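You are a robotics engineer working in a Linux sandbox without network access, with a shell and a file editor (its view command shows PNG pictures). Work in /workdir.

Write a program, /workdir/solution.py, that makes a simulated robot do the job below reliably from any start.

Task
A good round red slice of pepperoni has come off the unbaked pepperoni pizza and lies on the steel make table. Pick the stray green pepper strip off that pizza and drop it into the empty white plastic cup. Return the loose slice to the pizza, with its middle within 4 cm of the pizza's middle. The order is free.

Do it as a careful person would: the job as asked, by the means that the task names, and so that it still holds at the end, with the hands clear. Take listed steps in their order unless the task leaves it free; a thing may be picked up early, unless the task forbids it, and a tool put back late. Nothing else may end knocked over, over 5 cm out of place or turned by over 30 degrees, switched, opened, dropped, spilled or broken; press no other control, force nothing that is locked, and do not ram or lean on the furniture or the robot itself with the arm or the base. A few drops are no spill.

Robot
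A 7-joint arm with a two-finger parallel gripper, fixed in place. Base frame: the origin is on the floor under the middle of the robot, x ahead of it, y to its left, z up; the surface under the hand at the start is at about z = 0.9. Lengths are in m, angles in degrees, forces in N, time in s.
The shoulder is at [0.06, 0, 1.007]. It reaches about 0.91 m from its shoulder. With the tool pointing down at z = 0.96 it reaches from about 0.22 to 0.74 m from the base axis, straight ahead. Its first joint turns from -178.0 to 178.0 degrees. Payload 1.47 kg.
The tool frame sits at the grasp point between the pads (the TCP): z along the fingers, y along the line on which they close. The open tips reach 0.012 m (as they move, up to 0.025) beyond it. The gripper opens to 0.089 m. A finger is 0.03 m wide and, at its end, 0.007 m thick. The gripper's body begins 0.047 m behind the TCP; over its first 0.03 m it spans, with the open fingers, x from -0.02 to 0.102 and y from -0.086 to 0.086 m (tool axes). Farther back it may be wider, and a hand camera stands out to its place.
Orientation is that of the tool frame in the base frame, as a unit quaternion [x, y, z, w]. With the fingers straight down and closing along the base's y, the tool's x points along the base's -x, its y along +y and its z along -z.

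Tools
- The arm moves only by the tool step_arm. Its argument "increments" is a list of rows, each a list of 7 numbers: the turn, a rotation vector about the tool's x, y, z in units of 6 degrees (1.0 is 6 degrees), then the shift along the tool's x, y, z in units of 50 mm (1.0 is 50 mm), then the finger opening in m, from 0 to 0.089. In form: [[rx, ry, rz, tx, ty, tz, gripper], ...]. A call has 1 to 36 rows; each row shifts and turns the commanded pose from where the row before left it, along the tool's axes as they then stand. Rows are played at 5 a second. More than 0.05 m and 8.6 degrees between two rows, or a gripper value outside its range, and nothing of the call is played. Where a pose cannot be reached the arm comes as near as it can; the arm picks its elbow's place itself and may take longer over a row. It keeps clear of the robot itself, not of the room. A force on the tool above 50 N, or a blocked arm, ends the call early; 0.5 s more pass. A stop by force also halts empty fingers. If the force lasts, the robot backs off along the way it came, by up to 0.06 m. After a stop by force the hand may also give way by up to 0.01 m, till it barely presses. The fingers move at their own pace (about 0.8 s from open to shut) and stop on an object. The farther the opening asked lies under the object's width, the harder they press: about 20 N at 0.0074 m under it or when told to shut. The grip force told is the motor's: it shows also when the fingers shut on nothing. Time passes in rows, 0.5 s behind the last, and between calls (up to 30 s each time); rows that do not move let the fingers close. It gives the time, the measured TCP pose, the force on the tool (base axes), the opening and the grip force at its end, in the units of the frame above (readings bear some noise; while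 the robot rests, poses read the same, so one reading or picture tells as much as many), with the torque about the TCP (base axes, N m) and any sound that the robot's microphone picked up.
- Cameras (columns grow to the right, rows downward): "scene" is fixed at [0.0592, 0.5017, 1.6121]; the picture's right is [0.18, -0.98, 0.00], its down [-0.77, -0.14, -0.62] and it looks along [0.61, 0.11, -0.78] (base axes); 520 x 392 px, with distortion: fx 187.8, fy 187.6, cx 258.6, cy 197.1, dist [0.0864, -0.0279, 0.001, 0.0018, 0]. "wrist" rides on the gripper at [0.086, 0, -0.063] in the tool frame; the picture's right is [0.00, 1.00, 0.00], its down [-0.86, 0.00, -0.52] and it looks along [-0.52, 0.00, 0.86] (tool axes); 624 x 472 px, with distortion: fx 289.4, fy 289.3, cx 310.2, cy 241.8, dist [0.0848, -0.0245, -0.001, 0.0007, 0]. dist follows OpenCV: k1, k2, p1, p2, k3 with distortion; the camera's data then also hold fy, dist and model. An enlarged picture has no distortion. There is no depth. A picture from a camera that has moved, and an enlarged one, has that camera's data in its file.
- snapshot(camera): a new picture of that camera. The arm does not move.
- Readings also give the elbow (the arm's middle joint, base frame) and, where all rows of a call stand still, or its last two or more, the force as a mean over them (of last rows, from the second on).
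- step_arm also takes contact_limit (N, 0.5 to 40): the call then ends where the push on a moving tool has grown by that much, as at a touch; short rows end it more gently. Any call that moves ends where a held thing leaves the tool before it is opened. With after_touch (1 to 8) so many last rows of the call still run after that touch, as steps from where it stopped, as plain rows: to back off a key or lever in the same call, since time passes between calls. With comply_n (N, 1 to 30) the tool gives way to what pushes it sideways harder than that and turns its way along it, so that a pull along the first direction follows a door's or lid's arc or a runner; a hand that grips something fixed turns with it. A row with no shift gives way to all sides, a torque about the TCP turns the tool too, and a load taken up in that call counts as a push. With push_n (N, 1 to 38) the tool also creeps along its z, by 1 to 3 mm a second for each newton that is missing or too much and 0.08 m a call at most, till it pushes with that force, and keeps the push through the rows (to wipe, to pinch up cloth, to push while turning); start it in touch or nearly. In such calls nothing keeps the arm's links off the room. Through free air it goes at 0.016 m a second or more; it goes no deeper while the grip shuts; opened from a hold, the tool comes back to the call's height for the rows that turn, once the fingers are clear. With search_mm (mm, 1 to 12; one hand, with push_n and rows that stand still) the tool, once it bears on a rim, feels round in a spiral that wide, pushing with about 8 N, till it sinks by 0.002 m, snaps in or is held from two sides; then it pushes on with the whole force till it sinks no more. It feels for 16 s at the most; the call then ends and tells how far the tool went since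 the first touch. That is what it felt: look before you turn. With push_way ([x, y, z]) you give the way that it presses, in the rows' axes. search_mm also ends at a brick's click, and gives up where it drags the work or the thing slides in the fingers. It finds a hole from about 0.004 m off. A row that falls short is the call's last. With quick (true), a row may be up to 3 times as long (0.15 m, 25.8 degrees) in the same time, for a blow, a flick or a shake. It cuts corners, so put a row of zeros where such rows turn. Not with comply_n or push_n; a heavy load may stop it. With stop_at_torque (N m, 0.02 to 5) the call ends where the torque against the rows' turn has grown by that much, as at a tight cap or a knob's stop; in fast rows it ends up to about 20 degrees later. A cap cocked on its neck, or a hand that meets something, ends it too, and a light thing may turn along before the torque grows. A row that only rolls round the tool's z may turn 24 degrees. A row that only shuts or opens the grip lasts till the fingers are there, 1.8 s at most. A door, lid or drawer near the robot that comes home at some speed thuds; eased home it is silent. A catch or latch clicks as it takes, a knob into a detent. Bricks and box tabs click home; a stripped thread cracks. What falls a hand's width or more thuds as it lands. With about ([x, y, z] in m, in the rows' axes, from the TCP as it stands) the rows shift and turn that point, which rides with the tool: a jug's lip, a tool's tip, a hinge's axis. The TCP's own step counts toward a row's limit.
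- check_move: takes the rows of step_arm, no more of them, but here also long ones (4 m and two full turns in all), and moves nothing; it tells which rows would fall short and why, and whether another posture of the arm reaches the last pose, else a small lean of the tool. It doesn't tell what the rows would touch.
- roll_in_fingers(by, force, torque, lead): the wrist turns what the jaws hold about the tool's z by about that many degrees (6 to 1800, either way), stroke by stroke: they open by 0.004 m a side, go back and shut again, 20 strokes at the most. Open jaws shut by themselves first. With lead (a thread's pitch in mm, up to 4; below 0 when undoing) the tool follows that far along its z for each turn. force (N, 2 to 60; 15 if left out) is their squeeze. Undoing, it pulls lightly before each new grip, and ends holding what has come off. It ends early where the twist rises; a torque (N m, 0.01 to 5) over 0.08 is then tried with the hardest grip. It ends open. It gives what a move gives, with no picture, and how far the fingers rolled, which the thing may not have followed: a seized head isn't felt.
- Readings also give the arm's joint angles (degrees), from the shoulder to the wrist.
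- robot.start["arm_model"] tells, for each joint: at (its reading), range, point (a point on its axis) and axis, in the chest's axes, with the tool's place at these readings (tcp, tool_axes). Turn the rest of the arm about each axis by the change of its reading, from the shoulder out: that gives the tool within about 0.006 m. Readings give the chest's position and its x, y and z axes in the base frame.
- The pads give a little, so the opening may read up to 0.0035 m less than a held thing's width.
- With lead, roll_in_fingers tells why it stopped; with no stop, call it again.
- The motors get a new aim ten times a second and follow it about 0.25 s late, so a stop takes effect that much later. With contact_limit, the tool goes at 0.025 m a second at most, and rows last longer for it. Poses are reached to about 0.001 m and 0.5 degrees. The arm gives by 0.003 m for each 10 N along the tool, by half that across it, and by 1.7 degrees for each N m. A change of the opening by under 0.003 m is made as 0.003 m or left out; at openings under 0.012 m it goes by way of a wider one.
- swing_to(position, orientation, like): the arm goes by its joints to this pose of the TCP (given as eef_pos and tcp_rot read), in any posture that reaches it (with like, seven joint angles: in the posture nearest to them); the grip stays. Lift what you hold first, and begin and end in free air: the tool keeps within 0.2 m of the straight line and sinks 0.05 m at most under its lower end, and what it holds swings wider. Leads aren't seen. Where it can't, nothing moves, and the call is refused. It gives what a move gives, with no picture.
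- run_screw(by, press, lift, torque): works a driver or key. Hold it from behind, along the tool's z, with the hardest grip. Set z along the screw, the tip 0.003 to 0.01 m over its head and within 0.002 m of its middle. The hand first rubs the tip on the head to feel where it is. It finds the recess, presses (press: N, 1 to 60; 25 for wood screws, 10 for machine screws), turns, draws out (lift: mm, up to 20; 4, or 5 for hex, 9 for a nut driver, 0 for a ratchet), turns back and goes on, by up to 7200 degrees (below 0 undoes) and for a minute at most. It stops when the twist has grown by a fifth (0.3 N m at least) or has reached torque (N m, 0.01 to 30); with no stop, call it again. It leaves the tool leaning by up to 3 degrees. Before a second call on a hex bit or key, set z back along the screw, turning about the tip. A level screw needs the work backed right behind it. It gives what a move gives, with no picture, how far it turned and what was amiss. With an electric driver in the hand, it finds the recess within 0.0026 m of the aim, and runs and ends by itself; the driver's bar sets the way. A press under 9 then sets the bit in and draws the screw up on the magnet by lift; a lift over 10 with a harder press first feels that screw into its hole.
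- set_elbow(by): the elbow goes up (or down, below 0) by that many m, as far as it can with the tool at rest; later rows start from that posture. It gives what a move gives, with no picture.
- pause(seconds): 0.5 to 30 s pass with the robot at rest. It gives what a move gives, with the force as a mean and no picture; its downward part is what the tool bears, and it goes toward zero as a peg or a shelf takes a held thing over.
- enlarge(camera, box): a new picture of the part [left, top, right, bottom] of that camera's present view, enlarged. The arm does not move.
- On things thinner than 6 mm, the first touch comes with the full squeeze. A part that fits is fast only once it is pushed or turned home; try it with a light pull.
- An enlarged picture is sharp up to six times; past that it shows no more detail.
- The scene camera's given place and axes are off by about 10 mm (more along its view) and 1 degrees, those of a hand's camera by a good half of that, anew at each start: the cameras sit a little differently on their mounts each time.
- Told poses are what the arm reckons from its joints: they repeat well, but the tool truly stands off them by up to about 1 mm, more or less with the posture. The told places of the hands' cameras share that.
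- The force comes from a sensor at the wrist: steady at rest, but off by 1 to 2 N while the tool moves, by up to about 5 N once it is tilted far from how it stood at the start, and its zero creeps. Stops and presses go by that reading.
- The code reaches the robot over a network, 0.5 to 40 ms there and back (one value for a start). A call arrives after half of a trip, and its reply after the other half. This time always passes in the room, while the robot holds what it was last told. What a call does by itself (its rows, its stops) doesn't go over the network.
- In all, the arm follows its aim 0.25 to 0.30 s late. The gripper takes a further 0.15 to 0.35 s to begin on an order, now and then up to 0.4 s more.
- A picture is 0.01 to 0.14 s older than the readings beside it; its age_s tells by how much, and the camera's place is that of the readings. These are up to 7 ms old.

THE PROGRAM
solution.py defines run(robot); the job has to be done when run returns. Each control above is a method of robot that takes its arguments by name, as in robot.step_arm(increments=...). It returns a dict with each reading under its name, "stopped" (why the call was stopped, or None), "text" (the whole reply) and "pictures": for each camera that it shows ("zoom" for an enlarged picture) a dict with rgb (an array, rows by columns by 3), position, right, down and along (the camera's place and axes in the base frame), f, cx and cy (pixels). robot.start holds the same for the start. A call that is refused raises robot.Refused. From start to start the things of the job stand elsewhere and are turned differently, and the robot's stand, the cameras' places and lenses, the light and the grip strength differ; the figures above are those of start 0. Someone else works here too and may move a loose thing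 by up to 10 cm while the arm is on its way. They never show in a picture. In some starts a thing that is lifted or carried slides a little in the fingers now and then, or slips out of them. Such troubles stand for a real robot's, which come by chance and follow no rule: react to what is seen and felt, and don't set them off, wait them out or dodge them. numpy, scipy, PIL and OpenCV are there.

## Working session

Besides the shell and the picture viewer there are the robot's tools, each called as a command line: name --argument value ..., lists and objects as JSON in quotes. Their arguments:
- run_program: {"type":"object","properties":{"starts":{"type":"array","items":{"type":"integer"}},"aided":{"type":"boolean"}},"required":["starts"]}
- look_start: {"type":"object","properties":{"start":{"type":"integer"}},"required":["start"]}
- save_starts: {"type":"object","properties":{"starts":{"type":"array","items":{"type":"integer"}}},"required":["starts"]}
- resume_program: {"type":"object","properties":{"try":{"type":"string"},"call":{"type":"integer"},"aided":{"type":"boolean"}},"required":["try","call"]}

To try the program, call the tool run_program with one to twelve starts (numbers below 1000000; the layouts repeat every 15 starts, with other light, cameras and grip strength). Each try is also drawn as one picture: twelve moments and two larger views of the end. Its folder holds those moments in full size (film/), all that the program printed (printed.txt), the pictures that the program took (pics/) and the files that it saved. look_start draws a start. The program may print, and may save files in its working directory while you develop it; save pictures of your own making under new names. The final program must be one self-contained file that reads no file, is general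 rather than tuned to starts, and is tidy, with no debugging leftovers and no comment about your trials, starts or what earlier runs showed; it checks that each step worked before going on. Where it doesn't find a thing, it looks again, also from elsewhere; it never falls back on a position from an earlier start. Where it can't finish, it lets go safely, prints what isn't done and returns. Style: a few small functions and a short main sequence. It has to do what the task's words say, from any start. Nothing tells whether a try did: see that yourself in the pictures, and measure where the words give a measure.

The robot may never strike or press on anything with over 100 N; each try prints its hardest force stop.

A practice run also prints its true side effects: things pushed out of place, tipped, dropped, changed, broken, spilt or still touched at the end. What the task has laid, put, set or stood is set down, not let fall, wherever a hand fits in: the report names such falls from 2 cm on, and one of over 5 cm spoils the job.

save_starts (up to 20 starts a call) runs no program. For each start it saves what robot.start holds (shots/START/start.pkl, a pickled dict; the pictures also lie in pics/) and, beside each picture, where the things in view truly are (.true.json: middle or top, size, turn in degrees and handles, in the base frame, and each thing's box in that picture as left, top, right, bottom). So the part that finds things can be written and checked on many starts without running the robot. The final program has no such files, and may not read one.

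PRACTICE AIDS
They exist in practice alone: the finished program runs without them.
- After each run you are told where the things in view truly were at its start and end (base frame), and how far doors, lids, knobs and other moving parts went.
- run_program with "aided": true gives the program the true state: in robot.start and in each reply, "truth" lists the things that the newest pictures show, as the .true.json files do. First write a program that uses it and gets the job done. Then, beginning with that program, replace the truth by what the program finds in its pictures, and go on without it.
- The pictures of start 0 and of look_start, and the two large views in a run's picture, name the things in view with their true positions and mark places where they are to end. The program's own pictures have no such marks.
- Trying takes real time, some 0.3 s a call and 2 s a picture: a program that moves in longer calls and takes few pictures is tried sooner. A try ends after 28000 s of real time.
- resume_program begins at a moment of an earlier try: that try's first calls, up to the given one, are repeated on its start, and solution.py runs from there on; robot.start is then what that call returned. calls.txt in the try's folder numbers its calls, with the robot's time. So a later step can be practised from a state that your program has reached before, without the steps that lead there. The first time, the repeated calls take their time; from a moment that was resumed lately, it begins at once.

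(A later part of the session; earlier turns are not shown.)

```bash
cd /workdir && cat main.py
```

```text
"""Put the stray pepper strip into the cup, and the loose pepperoni slice back on the pizza."""
from collections import namedtuple
from itertools import product

import cv2
import numpy as np
from scipy import ndimage
from scipy.spatial.transform import Rotation as Rot

TABLE_Z = 0.9
PIZZA_R, PIZZA_TOP = 0.143, TABLE_Z + 0.015
CUP_R, CUP_TOP = 0.05, TABLE_Z + 0.09
SLICE_R = 0.022
CLEAR_Z = CUP_TOP + 0.04                        # fingertip height that clears the cup
VIEW_Z, VIEW_LEAN = TABLE_Z + 0.2, 31           # at this lean the hand camera looks straight down
OPEN = 0.089
CORNER = 25                                     # at this tilt only a corner of each fingertip comes down
OPEN_TIP = np.array([0.012, 0.0475, 0.0125])    # the edge of an open fingertip that the hand camera sees
LIKELY, SURE = 0.38, 0.65                       # scores for a guess and for a confirmed find
TWISTS = range(-160, 161, 10)
TRIES = 14

Find = namedtuple("Find", "at score yaw", defaults=[1.0, 0.0])
Grasp = namedtuple("Grasp", "twist tilt shift gap cost")


class Stuck(Exception):
    """A step of the job cannot be done."""


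def wrap(angle):
    return (angle + 180) % 360 - 180


def distance(a, b):
    return np.linalg.norm(np.asarray(a)[..., :2] - np.asarray(b)[:2], axis=-1)


def heading(origin, point):
    return np.degrees(np.arctan2(point[1] - origin[1], point[0] - origin[0]))


def above(point, z):
    return np.array([point[0], point[1], z])


# ---------------------------------------------------------------- cameras

def axes(cam):
    return np.array([cam["right"], cam["down"], cam["along"]], float)


def project(cam, points):
    """Pixel columns and rows of points in the base frame."""
    x, y, depth = np.moveaxis((points - cam["position"]) @ axes(cam).T, -1, 0)
    x, y = x / np.maximum(depth, 1e-3), y / np.maximum(depth, 1e-3)
    k1, k2, p1, p2, _ = cam["dist"]
    r2 = x * x + y * y
    bend = 1 + k1 * r2 + k2 * r2 * r2
    u = cam["cx"] + cam["f"] * (x * bend + 2 * p1 * x * y + p2 * (r2 + 2 * x * x))
    v = cam["cy"] + cam["fy"] * (y * bend + 2 * p2 * x * y + p1 * (r2 + 2 * y * y))
    return np.where(r2 < 3, u, -9), v


def sight_line(cam, u, v):
    """The unit direction in which a pixel looks."""
    lens = np.array([[cam["f"], 0, cam["cx"]], [0, cam["fy"], cam["cy"]], [0, 0, 1]])
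    ray = np.append(cv2.undistortPoints(np.float32([[[u, v]]]), lens, np.array(cam["dist"], float)), 1)
    return ray @ axes(cam) / np.linalg.norm(ray)


def log_colour(cam):
    return np.log(cv2.GaussianBlur(cam["rgb"].astype(np.float32), (0, 0), 0.8) + 8)


def colour_cast(cam):
    """The tint that a camera gives to grey things."""
    logs = log_colour(cam).reshape(-1, 3)
    tints = (logs - logs[:, 1:2])[(logs[:, 1] > 4) & (logs[:, 1] < 5.4)]
    cast = np.zeros(3, np.float32)
    for spread in (0.3, 0.15, 0.08):
        near = np.abs(tints - cast).max(axis=1) < spread
        if near.any():
            cast = np.median(tints[near], axis=0)
    return cast


def mount_error(cam, tcp, rot):
    """How far the hand camera is off its told place (tool axes), from where it sees the open fingertips."""
    dark = cv2.GaussianBlur(cam["rgb"], (0, 0), 1).max(axis=2) < 45
    labels = ndimage.label(ndimage.binary_opening(dark, np.ones((7, 7))))[0]
    across, offsets = [], []
    for side in (-1, 1):
        tip = tcp + rot.apply(OPEN_TIP * [1, side, 1])
        left, top = np.int32(project(cam, tip)) - [65, 45]
        window = labels[top:top + 115, left:left + 130]
        finger = window == np.bincount(window.ravel(), minlength=2)[1:].argmax() + 1
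        row = finger[:-4].any(axis=1).argmax()
        columns = np.flatnonzero(finger[row + 4])
        if row == 0 or not 15 < len(columns) < 45:
            return None
        ray = sight_line(cam, left + columns.mean(), top + row)
        across.append(np.eye(3) - np.outer(ray, ray))
        offsets.append(across[-1] @ (tip - cam["position"]))
    error = np.linalg.solve(sum(across), sum(offsets))
    misfit = np.linalg.norm(across[0] @ error - offsets[0])
    return rot.inv().apply(error) if misfit < 0.003 and np.linalg.norm(error) < 0.03 else None


class Plan:
    """A picture redrawn as a square map of the level plane at height z, sorted by colour."""

    def __init__(self, cam, centre, half, z):
        self.res = max(0.001, half / 250)
        steps = np.arange(-round(half / self.res), round(half / self.res) + 1) * self.res
        self.xy = np.stack(np.meshgrid(centre[0] + steps, centre[1] + steps, indexing="ij"), axis=-1)
        u, v = np.float32(project(cam, np.dstack([self.xy, np.full(self.xy.shape[:2], z)])))
        logs = cv2.remap(log_colour(cam) - cam["cast"], u, v, cv2.INTER_LINEAR, borderMode=cv2.BORDER_REPLICATE)
        rows, columns = cam["rgb"].shape[:2]
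        self.inside = (u >= 0) & (u < columns - 1) & (v >= 0) & (v < rows - 1)
        self.light = logs[..., 1]
        r, b = logs[..., 0] - self.light, logs[..., 2] - self.light
        self.greenness = -(r + b) / 2
        self.lit = self.inside & (logs.max(axis=2) > 3.85)
        self.red = self.inside & (r + 0.6 * b > 0.2) & (self.lit | (r > 0.35))
        self.green = self.inside & (r < -0.17) & (b < -0.15)
        self.dough = self.lit & (b < -0.09) & (r > -0.06) & (r < 0.6) & ~self.red
        self.grey = self.lit & (np.abs(r) < 0.15) & (np.abs(b) < 0.15)

    def offsets(self, radius):
        """A square kernel's cells as complex offsets from its middle."""
        steps = np.arange(-int(radius / self.res) - 1, int(radius / self.res) + 2) * self.res
        return steps[:, None] + 1j * steps

    def share(self, mask, inner, outer):
        """For every place, the mean of mask over a ring around it."""
        radius = np.abs(self.offsets(outer))
        ring = (radius >= inner) & (radius <= outer)
        return correlate(mask, ring / ring.sum())

    def sign(self, mask):
        """1 where mask holds, -1 where something else shows, 0 where nothing is seen."""
        return np.float32(mask) - (self.lit & ~mask)

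    def peak(self, score, near, span, z):
        """The best-scoring place within span of near, if it scores well enough."""
        score = score * (distance(self.xy, near) < span)
        best = np.unravel_index(score.argmax(), score.shape)
        if score[best] < LIKELY:
            return None
        summit = (score > score[best] - 0.01) & (distance(self.xy, self.xy[best]) < 0.03)
        return Find(above(self.xy[summit].mean(axis=0), z), score[best])


def correlate(image, kernel):
    return cv2.filter2D(np.float32(image), -1, np.float32(kernel), borderType=cv2.BORDER_CONSTANT)


# ---------------------------------------------------------------- finding things

def find_pizza(cam, near, span):
    """A disc of dough of the pizza's size with red on it."""
    plan = Plan(cam, near, span + PIZZA_R + 0.03, PIZZA_TOP)
    food = plan.sign(plan.dough | plan.red)
    outline = plan.share(food, PIZZA_R - 0.025, PIZZA_R) - plan.share(food, PIZZA_R, PIZZA_R + 0.025)
    seen, red, dough = (plan.share(mask, 0, 0.12) for mask in (plan.lit, plan.red, plan.dough))
    topped = (red > 0.1 * seen) & (dough > 0.4 * seen) & (red + dough > 0.85 * seen) & (seen > 0.4)
    return plan.peak(0.6 * outline * topped, near, span, PIZZA_TOP)


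def find_cup(cam, near, span):
    """A white circular rim at the cup's height with no filling in it."""
    plan = Plan(cam, near, span + CUP_R + 0.02, CUP_TOP)
    light = cv2.GaussianBlur(plan.light, (0, 0), 1)
    slope = np.gradient(light, axis=0) + 1j * np.gradient(light, axis=1)
    edges = slope ** 2 / (np.abs(slope) ** 2 + (8 * plan.res) ** 2) * plan.inside
    offsets = plan.offsets(CUP_R + 0.006)
    ring = np.exp(-((np.abs(offsets) - CUP_R + 0.001) / 0.002) ** 2)
    ring = ring / ring.sum() * np.exp(2j * np.angle(offsets))
    rim = correlate(edges.real, ring.real) + correlate(edges.imag, ring.imag)
    white = plan.share(plan.grey, CUP_R - 0.006, CUP_R - 0.001)
    filled = plan.share(plan.lit & ~plan.grey & ~plan.green, 0, CUP_R - 0.004)
    return plan.peak(rim / np.maximum(white, 0.7) * (white > 0.5) * (filled < 0.15), near, span, CUP_TOP)


def find_bare_slice(cam, near, span):
    """A red disc of the slice's size that lies on the bare steel."""
    plan = Plan(cam, near, span + 0.05, TABLE_Z + 0.003)
    red, dough = (plan.share(mask, SLICE_R + 0.01, SLICE_R + 0.025) for mask in (plan.red, plan.dough))
    disc = plan.share(plan.sign(plan.red), 0, SLICE_R)
    return plan.peak(disc * (red < 0.1) * (dough < 0.45), near, span, TABLE_Z)


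def find_strip(cam, near, span):
    """A thin green thing of the strip's length, with its direction and the height of what it lies on."""
    plan = Plan(cam, near, span + 0.04, min(near[2], PIZZA_TOP) + 0.004)
    labels, count = ndimage.label(ndimage.binary_opening(plan.green, np.ones((3, 3))))
    found = []
    for label in range(1, count + 1):
        cells = np.float32(plan.xy[labels == label])
        centre, size, angle = cv2.minAreaRect(cells)
        thickness = len(cells) * plan.res ** 2 / max(size)
        if 0.04 < max(size) < 0.075 and min(size) < 0.028 and thickness < 0.013 and distance(centre, near) < span:
            on_pizza = (plan.dough | plan.red)[distance(plan.xy, centre) < 0.03].mean() > 0.35
            found.append(Find(above(centre, PIZZA_TOP if on_pizza else TABLE_Z), yaw=angle + 90 * (size[1] > size[0])))
    return min(found, key=lambda strip: distance(strip.at, near), default=None)


def strip_in_cup(cam, cup):
    plan = Plan(cam, cup, CUP_R, TABLE_Z + 0.008)
    floor = cv2.GaussianBlur(plan.greenness, (0, 0), 1.5)[distance(plan.xy, cup) < CUP_R - 0.008]
    return np.percentile(floor, 98) - np.median(floor) > 0.1


class Toppings:
    """The pattern of the pizza's own pepperoni: it tells the pizza's middle in a close view, and a slice added to it."""

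    def __init__(self, cam, centre):
        plan, pattern = self.chart(cam, centre)
        self.pattern = pattern * (distance(plan.xy, centre) < PIZZA_R - 0.01)
        self.centre = centre

    @staticmethod
    def chart(cam, centre):
        plan = Plan(cam, centre, 0.2, PIZZA_TOP + 0.002)
        return plan, np.float32(plan.red - 0.3 * plan.dough)

    def match(self, cam, span):
        """The map of a picture, the pattern laid on it where it fits best, and the pizza's middle if it does fit."""
        plan, image = self.chart(cam, self.centre)
        middle, allowed = len(image) // 2, distance(plan.xy, self.centre) < span

        def fit(angle):
            turned = cv2.warpAffine(self.pattern, cv2.getRotationMatrix2D((middle, middle), angle, 1), image.shape)
            return correlate(image, turned) * allowed, turned

        score, turned = max(map(fit, range(-44, 45, 2)), key=lambda result: result[0].max())
        best = np.unravel_index(score.argmax(), score.shape)
        known = ndimage.shift(turned, np.subtract(best, middle), order=0)
        likeness = score[best] / (np.linalg.norm(known[plan.lit]) * np.linalg.norm(image[known != 0]) + 1e-6)
        return plan, known, above(plan.xy[best], PIZZA_TOP) if likeness > SURE else None

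    def find_added(self, cam, near, span):
        """Red on the pizza or against its edge that is no part of the pattern, with the height at which it rests."""
        plan, known, centre = self.match(cam, 0.02)
        if centre is None:
            return None
        added = plan.share(ndimage.binary_opening(plan.red & (known < 0.3), iterations=2), 0, SLICE_R)
        disc = plan.share(plan.sign(plan.red), 0, SLICE_R)
        possible = (added > 0.15) & (distance(plan.xy, centre) < PIZZA_R + 0.03)
        seen = plan.peak((1 + added + disc / 2) / 2.4 * possible, near, span + 0.015, PIZZA_TOP + 0.002)
        if seen is None:
            return None
        ray = seen.at - cam["position"]
        place = seen.at + ray / ray[2] * (min(near[2], PIZZA_TOP) - PIZZA_TOP)
        rest = np.interp(distance(place, centre), [PIZZA_R, PIZZA_R + 0.024], [PIZZA_TOP, TABLE_Z])
        return Find(above(place, rest), seen.score)

    def raised(self, cam, place):
        """The square millimetres of the pizza that stand higher than a slice lying at place."""
        plan, known, centre = self.match(cam, 0.02)
        if centre is None:
            return ()
        if place[2] < PIZZA_TOP:
            return plan.xy[distance(plan.xy, centre) < PIZZA_R]
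        return plan.xy[ndimage.binary_opening(known > 0.5, iterations=6)]

    def find_slice(self, cam, near, span):
        """The loose slice, wherever it lies."""
        bare = find_bare_slice(cam, near, span)
        if bare and distance(bare.at, self.centre) > PIZZA_R + 0.024:
            return bare
        return self.find_added(cam, near, span)


# ---------------------------------------------------------------- the hand

def tips(tilt):
    """The lowest point between the half-shut fingertips, in the tool frame."""
    return np.array([-0.012 * tilt / CORNER, 0, 0.024])


class Hand:
    """Steers the fingertips by place and three angles: twist about the fingers, lean of the fingers
    away from the shoulder, and tilt of the fingers toward the hand camera's side."""

    def __init__(self, robot):
        self.robot, self.now = robot, robot.start
        self.shoulder = np.add(self.now["chest position"], self.now["arm_model"]["point"][0])
        self.twist, self.lean, self.tilt, self.gap = self.now["joint angles"][6], 0, 0, OPEN
        self.sync()
        self.home = self.pos
        self.casts = {name: colour_cast(cam) for name, cam in self.now["pictures"].items()}
        self.mount_errors = []
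        self.first_views = [self.calibrated(self.now, name) for name in self.casts]
        self.view = None

    def sync(self):
        """Take the measured pose as the commanded one."""
        self.rot = Rot.from_quat(self.now["tcp_rot"])
        self.pos = self.now["eef_pos"] + self.rot.apply(tips(self.tilt))

    def frame(self, place, twist, lean=0, tilt=0):
        upright = Rot.from_euler("ZYX", [heading(self.shoulder, place), -lean, 180], degrees=True)
        return upright * Rot.from_euler("ZY", [twist, tilt], degrees=True)

    def least_lean(self, place):
        """The lean that keeps the wrist within the arm's reach."""
        leans = np.radians(np.arange(61))
        out = distance(place, self.shoulder) - 0.271 * np.sin(leans) - 0.076 * np.cos(leans)
        up = place[2] - self.shoulder[2] + 0.271 * np.cos(leans) - 0.076 * np.sin(leans)
        return np.maximum(np.hypot(out, up), 0.62).argmin()

    def rows_to(self, goal, angles, step):
        """Rows for a straight move, as many as keep each row's shift and turn small."""
        start = [self.twist, self.lean, self.tilt]
        slack = (self.frame(self.pos, *start).inv() * self.rot).as_rotvec()
        count = int(np.linalg.norm(goal - self.pos) / step) + 1
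        while True:
            poses = np.linspace([*self.pos, *start, *slack], [*goal, *angles, 0, 0, 0], count + 1)
            rots = Rot.concatenate([self.frame(pose[:3], *pose[3:6]) * Rot.from_rotvec(pose[6:]) for pose in poses])
            turns = (rots[:-1].inv() * rots[1:]).as_rotvec(degrees=True)
            if np.linalg.norm(turns, axis=1).max() < 7:
                break
            count += 1 + count // 5
        shifts = rots[:-1].inv().apply(np.diff(poses[:, :3] - rots.apply([tips(pose[5]) for pose in poses]), axis=0))
        self.pos, self.rot, (self.twist, self.lean, self.tilt) = goal, rots[-1], angles
        return np.column_stack([turns / 6, shifts / 0.05, np.full(count, self.gap)]).tolist()

    def play(self, rows, **limits):
        """Run rows, and tell why they stopped, if they did."""
        for first in range(0, len(rows), 36):
            self.now = self.robot.step_arm(increments=rows[first:first + 36], **limits)
            if self.now["stopped"]:
                self.sync()
                break
        return self.now["stopped"]

    def go(self, goal, angles=None, step=0.035, **limits):
        """Move straight to goal; False if something stops the hand or it loses what it holds."""
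        angles = angles or (self.twist, self.least_lean(goal), self.tilt)
        for _ in range(TRIES):
            stop = self.play(self.rows_to(goal, angles, step), **limits)
            if not (stop and "left the tool" in stop and self.holding()):
                break
        return not stop

    def rise(self, by, **how):
        return self.go(self.pos + [0, 0, by], (self.twist, self.lean, self.tilt), **how)

    def travel(self, goal, twist=0, lean=None, tilt=0):
        """Go to a place up in the air, rising clear of the cup first."""
        risen = self.pos[2] > CLEAR_Z - 0.005 or self.go(above(self.pos, CLEAR_Z))
        return risen and self.go(goal, (twist, self.least_lean(goal) if lean is None else lean, tilt))

    def touch(self):
        """Sink gently onto the pizza or the steel; True if the fingertips meet something."""
        near, past = above(self.pos, PIZZA_TOP + 0.005), above(self.pos, TABLE_Z - 0.008)
        return not (self.go(near, contact_limit=3) and self.go(past, step=0.0005, contact_limit=2))

    def grip(self, gap):
        if gap != self.gap:
            self.gap = gap
            self.play([[0, 0, 0, 0, 0, 0, gap]])

    def holding(self):
        return self.gap < 2 * SLICE_R and self.now["gripper_force"] > 0.3

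    def calibrated(self, reply, camera):
        """A picture with its colour cast, and with the hand camera's place put right."""
        cam = dict(reply["pictures"][camera], cast=self.casts[camera])
        if camera == "wrist":
            rot = Rot.from_quat(self.now["tcp_rot"])
            error = mount_error(cam, self.now["eef_pos"], rot) if self.gap == OPEN else None
            if error is not None:
                self.mount_errors.append(error)
            if self.mount_errors:
                cam["position"] = cam["position"] + rot.apply(np.median(self.mount_errors, axis=0))
        return cam

    def look(self, camera="wrist"):
        self.view = self.calibrated(self.robot.snapshot(camera=camera), camera)
        return self.view

    def look_down(self, place):
        """A picture from straight above a place, or from as near to that as the arm reaches."""
        reach = distance(place, self.shoulder)
        stand = self.shoulder + (place - self.shoulder) * np.clip(reach - 0.03, 0.34, 0.745) / reach
        self.travel(above(stand, VIEW_Z), lean=VIEW_LEAN)
        if not self.holding():
            self.grip(OPEN)
        return self.look()

    def surveys(self):
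        """Sets of wide views: the first ones, then new ones with the hand turned this way and that."""
        yield self.first_views
        for twist in (120, 0, -120):
            self.travel(self.home, twist)
            yield [self.look("scene"), self.look("wrist")]


# ---------------------------------------------------------------- the job

def guesses(hand, find, around, hints):
    yield from hints
    for views in hand.surveys():
        found = filter(None, (find(cam, around, 0.65) for cam in views))
        for guess in sorted(found, key=lambda thing: -thing.score):
            if distance(guess.at, hand.shoulder) < 0.88:
                yield guess.at


def seek(hand, name, find, around, *hints):
    """Look down on one likely place after another until the thing is seen right under the camera."""
    for guess in guesses(hand, find, around, hints):
        for _ in range(3):
            seen = find(hand.look_down(guess), guess, 0.2)
            if seen is None:
                break
            if distance(seen.at, guess) > 0.04:
                guess = seen.at
            elif seen.score > SURE:
                return seen
            else:
                break
    raise Stuck(f"the {name} was not found")


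def clearance(hand, route, cup, twist, tilt=0):
    """The least room between the low hand and the cup along a route, in steps of 5 mm up to what is enough."""
    room, body = 0.02, ([-0.02 - 0.03 * tilt / CORNER, -0.086], [0.102, 0.086])
    for start, end in zip(route, route[1:]):
        for place in np.linspace(start, end, 12):
            offset = hand.frame(place, twist).inv().apply(cup - place)[:2]
            room = min(room, distance(offset, np.clip(offset, *body)) - CUP_R)
    return np.floor(room / 0.005)


def choose_grasp(hand, grasps, route, cup, failed, raised=()):
    """The grasp that spares the cup, keeps the tips off raised places and differs from those that failed here."""
    def cost(grasp):
        turn = hand.frame(route[0], grasp.twist).as_matrix()
        aimed = np.add(route, grasp.shift * turn[:, 0])
        x, y = np.abs((np.reshape(raised, (-1, 2)) - aimed[0, :2]) @ turn[:2, :2]).T
        underfoot = np.sum((x < (0.0065 if grasp.tilt else 0.017)) & (np.abs(y - grasp.gap / 2) < 0.008))
        repeats = sum(distance(place, route[0]) < 0.02 and abs(grasp.twist - tried.twist) < 15
                      and grasp.tilt == tried.tilt for place, tried in failed)
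        return -clearance(hand, aimed, cup, grasp.twist, grasp.tilt), grasp.cost + underfoot + 20 * repeats

    grasp = min(grasps, key=cost)
    if cost(grasp)[0] > 0:
        raise Stuck("it lies too close to the cup for the hand")
    failed.append((route[0], grasp))
    return grasp


def straddle(hand, find, thing, grasp):
    """Stand the fingertips down on both sides of a flat thing, after a close look that it is still there."""
    shift = hand.frame(thing.at, grasp.twist).apply([grasp.shift, 0, 0])
    if not hand.travel(above(thing.at + shift, CLEAR_Z), grasp.twist, tilt=grasp.tilt):
        return False
    hand.grip(grasp.gap)
    if not hand.go(thing.at + shift + [0, 0, 0.02], contact_limit=5):
        return False
    seen = find(hand.look(), thing.at, 0.02)
    if seen is None or abs(wrap(2 * (seen.yaw - thing.yaw))) > 50:
        return False
    return hand.go(above(seen.at + shift, hand.pos[2])) and hand.touch()


def set_down(hand):
    """Lay what the fingers hold on whatever is under them, and open them a little."""
    if hand.holding():
        hand.touch()
        hand.rise(0.001)
    hand.grip(min(hand.gap + 0.016, OPEN))


def strip_grasps(hand, strip):
    """Grasps across the strip; the askew ones turn it as the fingers shut."""
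    along = heading(hand.shoulder, strip.at) - strip.yaw
    for end, skew, shift in product((0, 180), (0, -25, 25, -50, 50), (0, 0.012)):
        twist = wrap(along + end + skew)
        if abs(twist) <= max(TWISTS):
            yield Grasp(twist, 0, shift, 0.036 + abs(skew) / 2000, abs(skew) / 2 + abs(twist) / 30 + 500 * shift)


def pick_strip(hand, strip, grasp):
    if not straddle(hand, find_strip, strip, grasp):
        return False
    hand.rise(0.0015 + (grasp.gap - 0.036) / 8)     # the fingertips reach farther as they shut
    hand.grip(0.0133)
    if hand.now["gripper_force"] < 3:               # the strip lies on its narrow side
        hand.grip(0.005)
    return hand.rise(0.02, step=0.01) and hand.holding()


def drop_strip(hand, cup):
    """Carry the strip over the cup, see that the cup is still there, and open the fingers inside it."""
    for _ in range(TRIES):
        if not (hand.travel(above(cup, CLEAR_Z)) and hand.holding()):
            return
        seen = find_cup(hand.look(), cup, 0.03)
        if seen and seen.score > 0.5:
            depth = np.interp(hand.lean, [0, 30], [0.04, 0.015])
            hand.go(above(seen.at, CLEAR_Z))
            hand.rise(CUP_TOP - depth - CLEAR_Z, contact_limit=3)
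            hand.grip(0.025)
            return
        cup = seek(hand, "cup", find_cup, cup, cup).at
    raise Stuck("the hand did not get over the cup")


def bin_strip(hand, pizza, cup):
    """Get the strip into the cup, and tell where the cup then stands."""
    hints, failed = [pizza], []
    for _ in range(TRIES):
        strip = seek(hand, "pepper strip", find_strip, pizza, *hints)
        hints = [strip.at, pizza]
        if pick_strip(hand, strip, choose_grasp(hand, strip_grasps(hand, strip), [strip.at] * 2, cup, failed)):
            drop_strip(hand, cup)
            hints = [hand.pos, (hand.pos + strip.at) / 2] + hints
            cup = seek(hand, "cup", find_cup, pizza, cup).at
            if strip_in_cup(hand.view, cup):
                return cup
    raise Stuck("the pepper strip could not be kept in the fingers")


def plan_route(hand, start, pizza, cup):
    """A low route for the slice: straight if the hand can pass the cup, else round the cup's far side."""
    aside = np.cross(pizza - start, [0, 0, 1])
    aside *= 0.17 * np.sign(aside @ (cup - hand.shoulder)) / np.linalg.norm(aside)
    routes = [[above(place, PIZZA_TOP + 0.012) for place in (start, pizza)],
              [above(place, PIZZA_TOP + 0.027) for place in (start, cup + aside, pizza)]]
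    return max(routes, key=lambda route: max(min(clearance(hand, route, cup, twist), 3) for twist in TWISTS))


def slice_grasps(hand, route):
    """Pinches across the slice, best with the bulky camera side of the hand toward the pizza."""
    start = route[0]
    facing = heading(hand.shoulder, start) - heading(start, route[-1]) if hand.least_lean(start) == 0 else 0
    for twist, (tilt, shift, cost) in product(TWISTS, ((0, 0, 0), (0, -0.007, 6), (0, 0.007, 6), (CORNER, 0, 10))):
        if tilt == 0 or abs(twist) <= 110:
            yield Grasp(twist, tilt, shift, 2 * SLICE_R + 0.008, cost + abs(wrap(twist - facing)) / 30)


def carry_slice(hand, route, toppings):
    """Pinch the slice lightly by its edges and take it to the pizza's middle, as long as it stays in the fingers."""
    hand.grip(2 * SLICE_R - 0.004)
    if not (hand.rise(route[0][2] - hand.pos[2], step=0.005) and hand.holding()):
        return
    for place in route[1:]:
        if not (hand.go(place, step=0.02) and hand.holding()):
            return
    centre = toppings.match(hand.look(), 0.13)[2]
    if centre is not None and distance(centre, hand.pos) > 0.006:
        hand.go(above(centre, hand.pos[2]), step=0.02)


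def return_slice(hand, pizza, cup):
    """Get the loose slice to the middle of the pizza."""
    toppings, hints, failed = None, [], []
    for _ in range(TRIES):
        pizza = seek(hand, "pizza", find_pizza, pizza, pizza).at
        toppings = toppings or Toppings(hand.view, pizza)
        toppings.centre = pizza
        laid = toppings.find_added(hand.view, pizza, 0.2)
        if laid and distance(laid.at, pizza) < 0.028:
            return
        loose = seek(hand, "loose slice", toppings.find_slice, pizza, *([laid.at] if laid else []), *hints)
        route = plan_route(hand, loose.at, pizza, cup)
        grasp = choose_grasp(hand, slice_grasps(hand, route), route, cup, failed, toppings.raised(hand.view, loose.at))
        if straddle(hand, toppings.find_slice, loose, grasp):
            carry_slice(hand, route, toppings)
            set_down(hand)
        hints = [hand.pos, loose.at]
    raise Stuck("the slice could not be kept in the fingers")


def let_go(hand):
    """Put down anything still held, and lift the hand clear."""
    if hand.holding() and hand.pos[2] > CUP_TOP - 0.045:
        hand.travel(above(hand.home, CLEAR_Z))
    set_down(hand)
    hand.travel(above(hand.pos, VIEW_Z), hand.twist)


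def attempt(hand, aim, step, *places):
    """Run a step; if it cannot be finished, say so and let go safely."""
    try:
        return step(hand, *places)
    except (Stuck, hand.robot.Refused) as trouble:
        print(f"Not done: {aim} ({trouble}).")
        let_go(hand)
        return None


def locate(hand):
    pizza = seek(hand, "pizza", find_pizza, hand.home).at
    return pizza, seek(hand, "cup", find_cup, pizza).at


def run(robot):
    hand = Hand(robot)
    places = attempt(hand, "neither the strip nor the slice was moved", locate)
    if places:
        pizza, cup = places
        moved = attempt(hand, "the pepper strip is not in the cup", bin_strip, pizza, cup)
        attempt(hand, "the slice is not in the middle of the pizza", return_slice, pizza, cup if moved is None else moved)
```

```bash
cd /workdir && ls; ls runs | tail -30; cat shim.py force_top.py force_edge.py; cat ev.py ev2.py sheet.py geo.py; ls runs/018_start26 runs/018_start26/pics | head -60
```

```text
agg.py
aided1.py
cm.py
data.py
ev.py
ev2.py
exp_last.py
force_corner.py
force_drag.py
force_edge.py
force_top.py
geo.py
main.py
main_v2.py
ov.py
ov_s0.png
ov_s1.png
ov_w0.png
ov_w1.png
pics
runs
see.py
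sheet.png
sheet.py
shim.py
shots
solution.py
start0
t1.py
t2.py
t3.py
t4.py
t5.py
tr.py
012_start4
013_start20
013_start21
013_start22
013_start23
013_start24
013_start25
013_start26
013_start27
013_start28
013_start29
013_start30
013_start31
014_start23
014_start28
014_start30
015_start22
015_start23
015_start24
015_start27
016_start22
016_start23
016_start27
017_start22
017_start23
017_start27
018_start23
018_start24
018_start26
018_start28


def _log(*a):
    open("trace.txt", "a").write(" ".join(str(x) for x in a) + "\n")
def _r(x):
    if isinstance(x, Find): return f"{np.round(x.at,3).tolist()} s{x.score:.2f} y{x.yaw:.0f}"
    if isinstance(x, Grasp): return f"tw{x.twist:.0f} ti{x.tilt} sh{x.shift*1000:.0f} g{x.gap*1000:.0f}"
    if isinstance(x, np.ndarray): return np.round(x, 3).tolist()
    if isinstance(x, (list, tuple)): return [_r(y) for y in x]
    return x
_play = Hand.play
def _p(self, rows, **k):
    s = _play(self, rows, **k); n = self.now
    tip = n["eef_pos"] + Rot.from_quat(n["tcp_rot"]).apply(tips(self.tilt))
    _log(f"  t{n['clock']:.0f} n{len(rows)}", np.round(tip, 4).tolist(), f"tw{self.twist:.0f} l{self.lean:.0f} g{n['finger_gap']*1000:.1f}/{self.gap*1000:.1f} f{n['gripper_force']} Fz{n['force'][2]}", (s or "")[:40])
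    return s
Hand.play = _p
def _wrap(owner, name):
    f = owner[name] if isinstance(owner, dict) else getattr(owner, name)
    def g(*a, **k):
        r = f(*a, **k)
        _log(name, a[1] if name == "seek" else "", _r(r[2] if name == "match" else r))
        return r
    if isinstance(owner, dict): owner[name] = g
    else: setattr(owner, name, g)
for _n in ("find_pizza", "find_cup", "find_strip", "strip_in_cup", "seek", "straddle", "pick_strip", "choose_grasp", "carry_slice"):
    _wrap(globals(), _n)
_wrap(Toppings, "find_added"); _wrap(Toppings, "find_slice")

_carry = carry_slice
_S = dict(n=0, fails=0, rng=None)
_cg = choose_grasp
def choose_grasp(hand, grasps, route, cup, failed, raised=()):
    del failed[:len(failed) - _S["fails"]]
    return _cg(hand, grasps, route, cup, failed, raised)
def carry_slice(hand, route, toppings):
    _S["rng"] = _S["rng"] or np.random.default_rng(int(hand.home[0] * 1e5))
    if _S["n"] >= 10: return _carry(hand, route, toppings)
    hand.grip(0.040)
    ok = hand.rise(route[0][2] - hand.pos[2], step=0.005) and hand.holding()
    _log("LIFT", ok)
    _S["fails"] = 0 if ok else _S["fails"] + 1
    if _S["fails"] > 9: raise Stuck("test")
    if not ok: return
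    _S["n"] += 1
    r = _S["rng"].uniform(*[(0.044, 0.065), (0.142, 0.17), (0.06, 0.14)][_S["n"] % 3]); c = toppings.centre; a = np.radians(_S["rng"].uniform(-70, -15))
    hand.go(above(c + r * np.array([np.cos(a), np.sin(a), 0]), route[0][2]), step=0.02)
    _log("RELEASE", round(r, 3), hand.holding())
    hand.grip(0.056)
TRIES = 45

_carry = carry_slice
_RS = [0.150, 0.160, 0.146, 0.168, 0.155, 0.138, 0.10, 0.175]
def carry_slice(hand, route, toppings):
    if not _RS: return _carry(hand, route, toppings)
    hand.grip(0.040)
    ok = hand.rise(route[0][2] - hand.pos[2], step=0.005) and hand.holding()
    _log("LIFT", ok)
    if not ok: return
    r = _RS.pop(0); c = toppings.centre; a = np.radians(-55 + 8 * (len(_RS) % 4))
    hand.go(above(c + r * np.array([np.cos(a), np.sin(a), 0]), route[0][2]), step=0.02)
    _log("RELEASE", r, hand.holding())
    hand.grip(0.056)
TRIES = 24
import sys,glob,re
for d in sorted(glob.glob(f'runs/{sys.argv[1]}_*'),key=lambda s:int(s.split('start')[1].split('_')[0])):
    t=open(d+'/trace.txt').read().split('\n')
    ic=[l.split()[-1][0] for l in t if l.startswith('strip_in_cup')]
    ps=[l.split()[-1][0] for l in t if l.startswith('pick_strip')]
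    st=[l.split()[-1][0] for l in t if l.startswith('straddle')]
    print(d[5:],'pick',''.join(ps),'incup',''.join(ic),'straddle',''.join(st),'carries',sum(l.startswith('carry_slice') for l in t),'nones',sum(l.endswith('None') and l.startswith('find') for l in t),'left',sum('left the tool' in l for l in t),open(d+'/printed.txt').read().strip()[-200:])
import sys,glob,re,numpy as np
for d in sorted(glob.glob(f'runs/{sys.argv[1]}_*')):
    out=[];pz=None;prev=''
    for l in open(d+'/trace.txt'):
        if l.startswith('seek pizza'): pz=np.array(eval(l[l.index('['):l.index(']')+1]))
        if l.startswith('seek loose'):
            p=np.array(eval(l[l.index('['):l.index(']')+1])); out.append('r%.0f'%(np.linalg.norm((p-pz)[:2])*1000))
        if l.startswith('choose_grasp'): w=l.split(); out.append(w[1][2:]+('C' if w[2]!='ti0' else '')+('s' if w[3]!='sh0' else '')+('' if w[4] in('g52','g36') else w[4]))
        if l.startswith('UNDER'): out.append('u'+'/'.join(l.split()[1:]))
        if l.startswith('straddle'): out.append('S'+l.split()[-1][0]+'z%.0f'%(float(prev.split(']')[0].split(',')[-1])*1000-900) if prev.startswith('  t') else 'S'+l.split()[-1][0])
        if l.startswith('LIFT'): out.append('L'+l.split()[-1][0])
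        if l.startswith('RELEASE'): out.append('|')
        prev=l
    print(d,' '.join(out))
import sys,glob,cv2,numpy as np
def sheet(files,out,n=4,w=468):
    ims=[]
    for f in files:
        a=cv2.imread(f) if isinstance(f,str) else f
        a=cv2.resize(a,(w,int(w*472/624)),interpolation=cv2.INTER_AREA)
        if isinstance(f,str): cv2.putText(a,f.split('/')[1][:14]+' '+f.split('/')[-1][:5],(3,14),0,0.5,(0,255,255),1)
        ims.append(a)
    while len(ims)%n: ims.append(np.zeros_like(ims[0]))
    cv2.imwrite(out,np.vstack([np.hstack(ims[i:i+n]) for i in range(0,len(ims),n)]))
if __name__=='__main__':
    sheet(sys.argv[1:],'sheet.png',w=400)
import json,cv2,numpy as np
def load(f):
    c=json.load(open(f[:-4]+'.json')); c={k:(np.array(v) if isinstance(v,list) else v) for k,v in c.items()}
    c['rgb']=cv2.imread(f)[...,::-1].copy(); return c
runs/018_start26:
calls.txt
film
film.png
pics
printed.txt
solution.py
trace.txt

runs/018_start26/pics:
000_scene.json
000_scene.png
000_wrist.json
000_wrist.png
002_wrist.json
002_wrist.png
005_wrist.json
005_wrist.png
007_wrist.json
007_wrist.png
009_wrist.json
009_wrist.png
015_wrist.json
015_wrist.png
026_wrist.json
026_wrist.png
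034_wrist.json
034_wrist.png
037_wrist.json
037_wrist.png
039_wrist.json
039_wrist.png
041_wrist.json
041_wrist.png
047_wrist.json
047_wrist.png
057_wrist.json
057_wrist.png
060_wrist.json
060_wrist.png
062_wrist.json
062_wrist.png
068_wrist.json
068_wrist.png
078_wrist.json
078_wrist.png
081_wrist.json
081_wrist.png
083_wrist.json
083_wrist.png
088_wrist.json
088_wrist.png
099_wrist.json
099_wrist.png
101_wrist.json
101_wrist.png
103_wrist.json
103_wrist.png
108_wrist.json
108_wrist.png
```

```bash
cd /workdir && sed -n 1,110p runs/018_start26/trace.txt | cut -c1-150; python3 sheet.py runs/018_start26/pics/0{00_scene,37_wrist,39_wrist,41_wrist,47_wrist,57_wrist,60_wrist,62_wrist}.png
```

```text
find_pizza  [0.189, 0.464, 0.915] s0.98 y0
find_pizza  [0.176, 0.435, 0.915] s0.94 y0
  t4 n17 [0.1818, 0.435, 1.0996] tw0 l31 g88.8/89.0 f0.0 Fz1.1 
find_pizza  [0.171, 0.439, 0.915] s0.79 y0
seek pizza [0.171, 0.439, 0.915] s0.79 y0
find_cup  [0.419, 0.307, 0.99] s0.66 y0
find_cup  [0.404, 0.275, 0.99] s0.82 y0
  t7 n8 [0.3808, 0.2551, 1.0994] tw0 l31 g88.8/89.0 f0.0 Fz0.6 
find_cup  [0.396, 0.273, 0.99] s0.89 y0
seek cup [0.396, 0.273, 0.99] s0.89 y0
  t9 n8 [0.1638, 0.4099, 1.0996] tw0 l31 g88.8/89.0 f0.2 Fz1.4 
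find_strip  [0.166, 0.363, 0.915] s1.00 y128
  t11 n3 [0.1578, 0.3342, 1.0998] tw0 l31 g88.8/89.0 f0.1 Fz0.9 
find_strip  [0.166, 0.362, 0.915] s1.00 y129
seek pepper strip [0.166, 0.362, 0.915] s1.00 y129
choose_grasp  tw-56 ti0 sh0 g36
  t14 n11 [0.1663, 0.3612, 1.0299] tw-56 l0 g88.8/89.0 f0.0 Fz0.1 
  t15 n1 [0.1663, 0.3612, 1.0295] tw-56 l0 g35.6/36.0 f0.1 Fz0.1 
  t20 n3 [0.1659, 0.3614, 0.9341] tw-56 l0 g35.6/36.0 f0.0 Fz0.1 
find_strip  [0.166, 0.365, 0.915] s1.00 y128
  t20 n1 [0.1659, 0.3644, 0.9345] tw-56 l0 g35.6/36.0 f0.1 Fz0.0 
  t22 n1 [0.1662, 0.3641, 0.9187] tw-56 l0 g35.6/36.0 f0.0 Fz0.1 
  t25 n57 [0.1661, 0.3641, 0.9147] tw-56 l0 g35.6/36.0 f0.2 Fz1.0 stopped in row 12: the force on the tool
straddle  True
  t25 n1 [0.1658, 0.3642, 0.9156] tw-56 l0 g35.6/36.0 f0.1 Fz0.2 
  t26 n1 [0.1659, 0.3644, 0.9166] tw-56 l0 g16.0/13.3 f9.8 Fz1.4 
  t28 n3 [0.1658, 0.364, 0.9368] tw-56 l0 g16.0/13.3 f9.6 Fz0.0 
pick_strip  True
  t29 n3 [0.1666, 0.3633, 1.0297] tw-56 l0 g16.0/13.3 f10.0 Fz-0.4 
  t33 n16 [0.3973, 0.2738, 1.0291] tw0 l0 g16.0/13.3 f9.5 Fz-0.2 
find_cup  [0.395, 0.276, 0.99] s0.62 y0
  t33 n1 [0.3956, 0.2768, 1.029] tw0 l0 g16.0/13.3 f9.8 Fz0.1 
  t37 n3 [0.3953, 0.2762, 0.949] tw0 l0 g16.0/13.3 f9.9 Fz0.0 
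  t38 n1 [0.3952, 0.2762, 0.949] tw0 l0 g25.6/25.0 f0.1 Fz0.2 
  t40 n3 [0.3953, 0.2762, 1.0291] tw0 l0 g25.6/25.0 f0.1 Fz-0.6 
  t41 n5 [0.3737, 0.2547, 1.0995] tw0 l31 g25.6/25.0 f0.0 Fz0.7 
  t42 n1 [0.3738, 0.2546, 1.0998] tw0 l31 g88.8/89.0 f0.1 Fz0.6 
find_cup  [0.397, 0.273, 0.99] s0.88 y0
seek cup [0.397, 0.273, 0.99] s0.88 y0
strip_in_cup  True
  t45 n8 [0.1632, 0.4097, 1.0999] tw0 l31 g88.8/89.0 f0.0 Fz0.6 
find_pizza  [0.172, 0.437, 0.915] s0.80 y0
seek pizza [0.172, 0.437, 0.915] s0.80 y0
find_added  [0.046, 0.326, 0.9] s0.82 y0
  t47 n4 [0.0461, 0.3384, 1.1] tw0 l31 g88.8/89.0 f0.0 Fz0.9 
find_added  [0.006, 0.374, 0.9] s0.86 y0
find_slice  [0.006, 0.374, 0.9] s0.86 y0
  t49 n2 [0.011, 0.3432, 1.0999] tw0 l31 g88.8/89.0 f0.1 Fz0.9 
find_added  [0.011, 0.366, 0.9] s0.91 y0
find_slice  [0.011, 0.366, 0.9] s0.91 y0
seek loose slice [0.011, 0.366, 0.9] s0.91 y0
choose_grasp  tw70 ti0 sh0 g52
  t54 n14 [0.0114, 0.3645, 1.0304] tw70 l0 g88.8/89.0 f0.1 Fz-0.3 
  t56 n1 [0.0115, 0.3644, 1.0303] tw70 l0 g51.7/52.0 f0.1 Fz0.0 
  t60 n4 [0.011, 0.3658, 0.9209] tw70 l0 g51.7/52.0 f0.1 Fz0.0 
find_added  [-0.001, 0.364, 0.9] s0.89 y0
find_slice  [-0.001, 0.364, 0.9] s0.89 y0
  t62 n1 [-0.0004, 0.3631, 0.9207] tw70 l0 g51.7/52.0 f0.1 Fz-0.1 
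  t63 n1 [-0.0002, 0.3631, 0.9207] tw70 l0 g51.7/52.0 f0.1 Fz-0.1 
  t75 n57 [-0.0005, 0.363, 0.8922] tw70 l0 g51.7/52.0 f0.1 Fz-0.1 
straddle  False
  t77 n4 [-0.0004, 0.3632, 1.03] tw70 l0 g51.7/52.0 f0.0 Fz-0.3 
  t79 n10 [0.164, 0.4078, 1.0992] tw0 l31 g51.7/52.0 f0.0 Fz0.8 
  t80 n1 [0.164, 0.4075, 1.0996] tw0 l31 g88.3/89.0 f0.2 Fz0.8 
find_pizza  [0.172, 0.437, 0.915] s0.80 y0
seek pizza [0.172, 0.437, 0.915] s0.80 y0
find_added  [0.047, 0.325, 0.9] s0.82 y0
  t83 n4 [0.046, 0.3385, 1.1001] tw0 l31 g88.8/89.0 f0.1 Fz0.9 
find_added  [0.006, 0.374, 0.9] s0.87 y0
find_slice  [0.006, 0.374, 0.9] s0.87 y0
  t84 n2 [0.0103, 0.3433, 1.1004] tw0 l31 g88.3/89.0 f0.0 Fz0.8 
find_added  [0.013, 0.362, 0.9] s0.91 y0
find_slice  [0.013, 0.362, 0.9] s0.91 y0
seek loose slice [0.013, 0.362, 0.9] s0.91 y0
choose_grasp  tw70 ti0 sh0 g52
  t89 n14 [0.0127, 0.3609, 1.0305] tw70 l0 g88.3/89.0 f0.0 Fz0.0 
  t91 n1 [0.0131, 0.361, 1.0305] tw70 l0 g51.7/52.0 f0.0 Fz-0.1 
  t96 n4 [0.0127, 0.3617, 0.9203] tw70 l0 g51.7/52.0 f0.0 Fz-0.1 
find_added  [0.002, 0.36, 0.9] s0.88 y0
find_slice  [0.002, 0.36, 0.9] s0.88 y0
  t97 n1 [0.0017, 0.3595, 0.9202] tw70 l0 g51.7/52.0 f0.1 Fz-0.3 
  t98 n1 [0.0018, 0.3595, 0.9202] tw70 l0 g51.7/52.0 f0.0 Fz-0.2 
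  t111 n57 [0.0017, 0.3596, 0.892] tw70 l0 g51.7/52.0 f0.0 Fz0.0 
straddle  False
  t112 n4 [0.0029, 0.3589, 1.0299] tw70 l0 g51.7/52.0 f0.1 Fz-0.5 
  t115 n10 [0.1645, 0.4071, 1.0998] tw0 l31 g51.7/52.0 f0.0 Fz0.9 
  t116 n1 [0.1644, 0.4074, 1.0993] tw0 l31 g88.8/89.0 f0.0 Fz0.9 
find_pizza  [0.172, 0.437, 0.915] s0.81 y0
seek pizza [0.172, 0.437, 0.915] s0.81 y0
find_added  [0.047, 0.325, 0.9] s0.82 y0
  t118 n4 [0.0466, 0.3386, 1.0984] tw0 l31 g88.3/89.0 f0.2 Fz1.0 
find_added  [0.006, 0.374, 0.9] s0.88 y0
find_slice  [0.006, 0.374, 0.9] s0.88 y0
  t120 n2 [0.0104, 0.3429, 1.0991] tw0 l31 g88.8/89.0 f0.1 Fz0.5 
find_added  [0.013, 0.363, 0.9] s0.91 y0
find_slice  [0.013, 0.363, 0.9] s0.91 y0
seek loose slice [0.013, 0.363, 0.9] s0.91 y0
choose_grasp  tw70 ti0 sh0 g52
  t125 n14 [0.0132, 0.3616, 1.0295] tw70 l0 g88.8/89.0 f0.1 Fz-0.2 
  t126 n1 [0.0132, 0.3614, 1.0294] tw70 l0 g51.7/52.0 f0.0 Fz-0.1 
  t131 n4 [0.0131, 0.3614, 0.919] tw70 l0 g51.7/52.0 f0.1 Fz0.1 
find_added  [0.001, 0.36, 0.9] s0.89 y0
find_slice  [0.001, 0.36, 0.9] s0.89 y0
  t133 n1 [0.0016, 0.3586, 0.9188] tw70 l0 g51.7/52.0 f0.1 Fz-0.1 
  t134 n1 [0.0015, 0.3589, 0.919] tw70 l0 g51.7/52.0 f0.1 Fz-0.2 
  t146 n57 [0.0011, 0.3588, 0.8905] tw70 l0 g51.7/52.0 f0.1 Fz0.0 
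straddle  False
  t147 n4 [0.0016, 0.3584, 1.0284] tw70 l0 g51.7/52.0 f0.2 Fz-0.4 
  t150 n10 [0.1643, 0.4065, 1.0987] tw0 l31 g51.7/52.0 f0.0 Fz0.7 
  t151 n1 [0.1648, 0.407, 1.0988] tw0 l31 g88.8/89.0 f0.1 Fz0.9 
```

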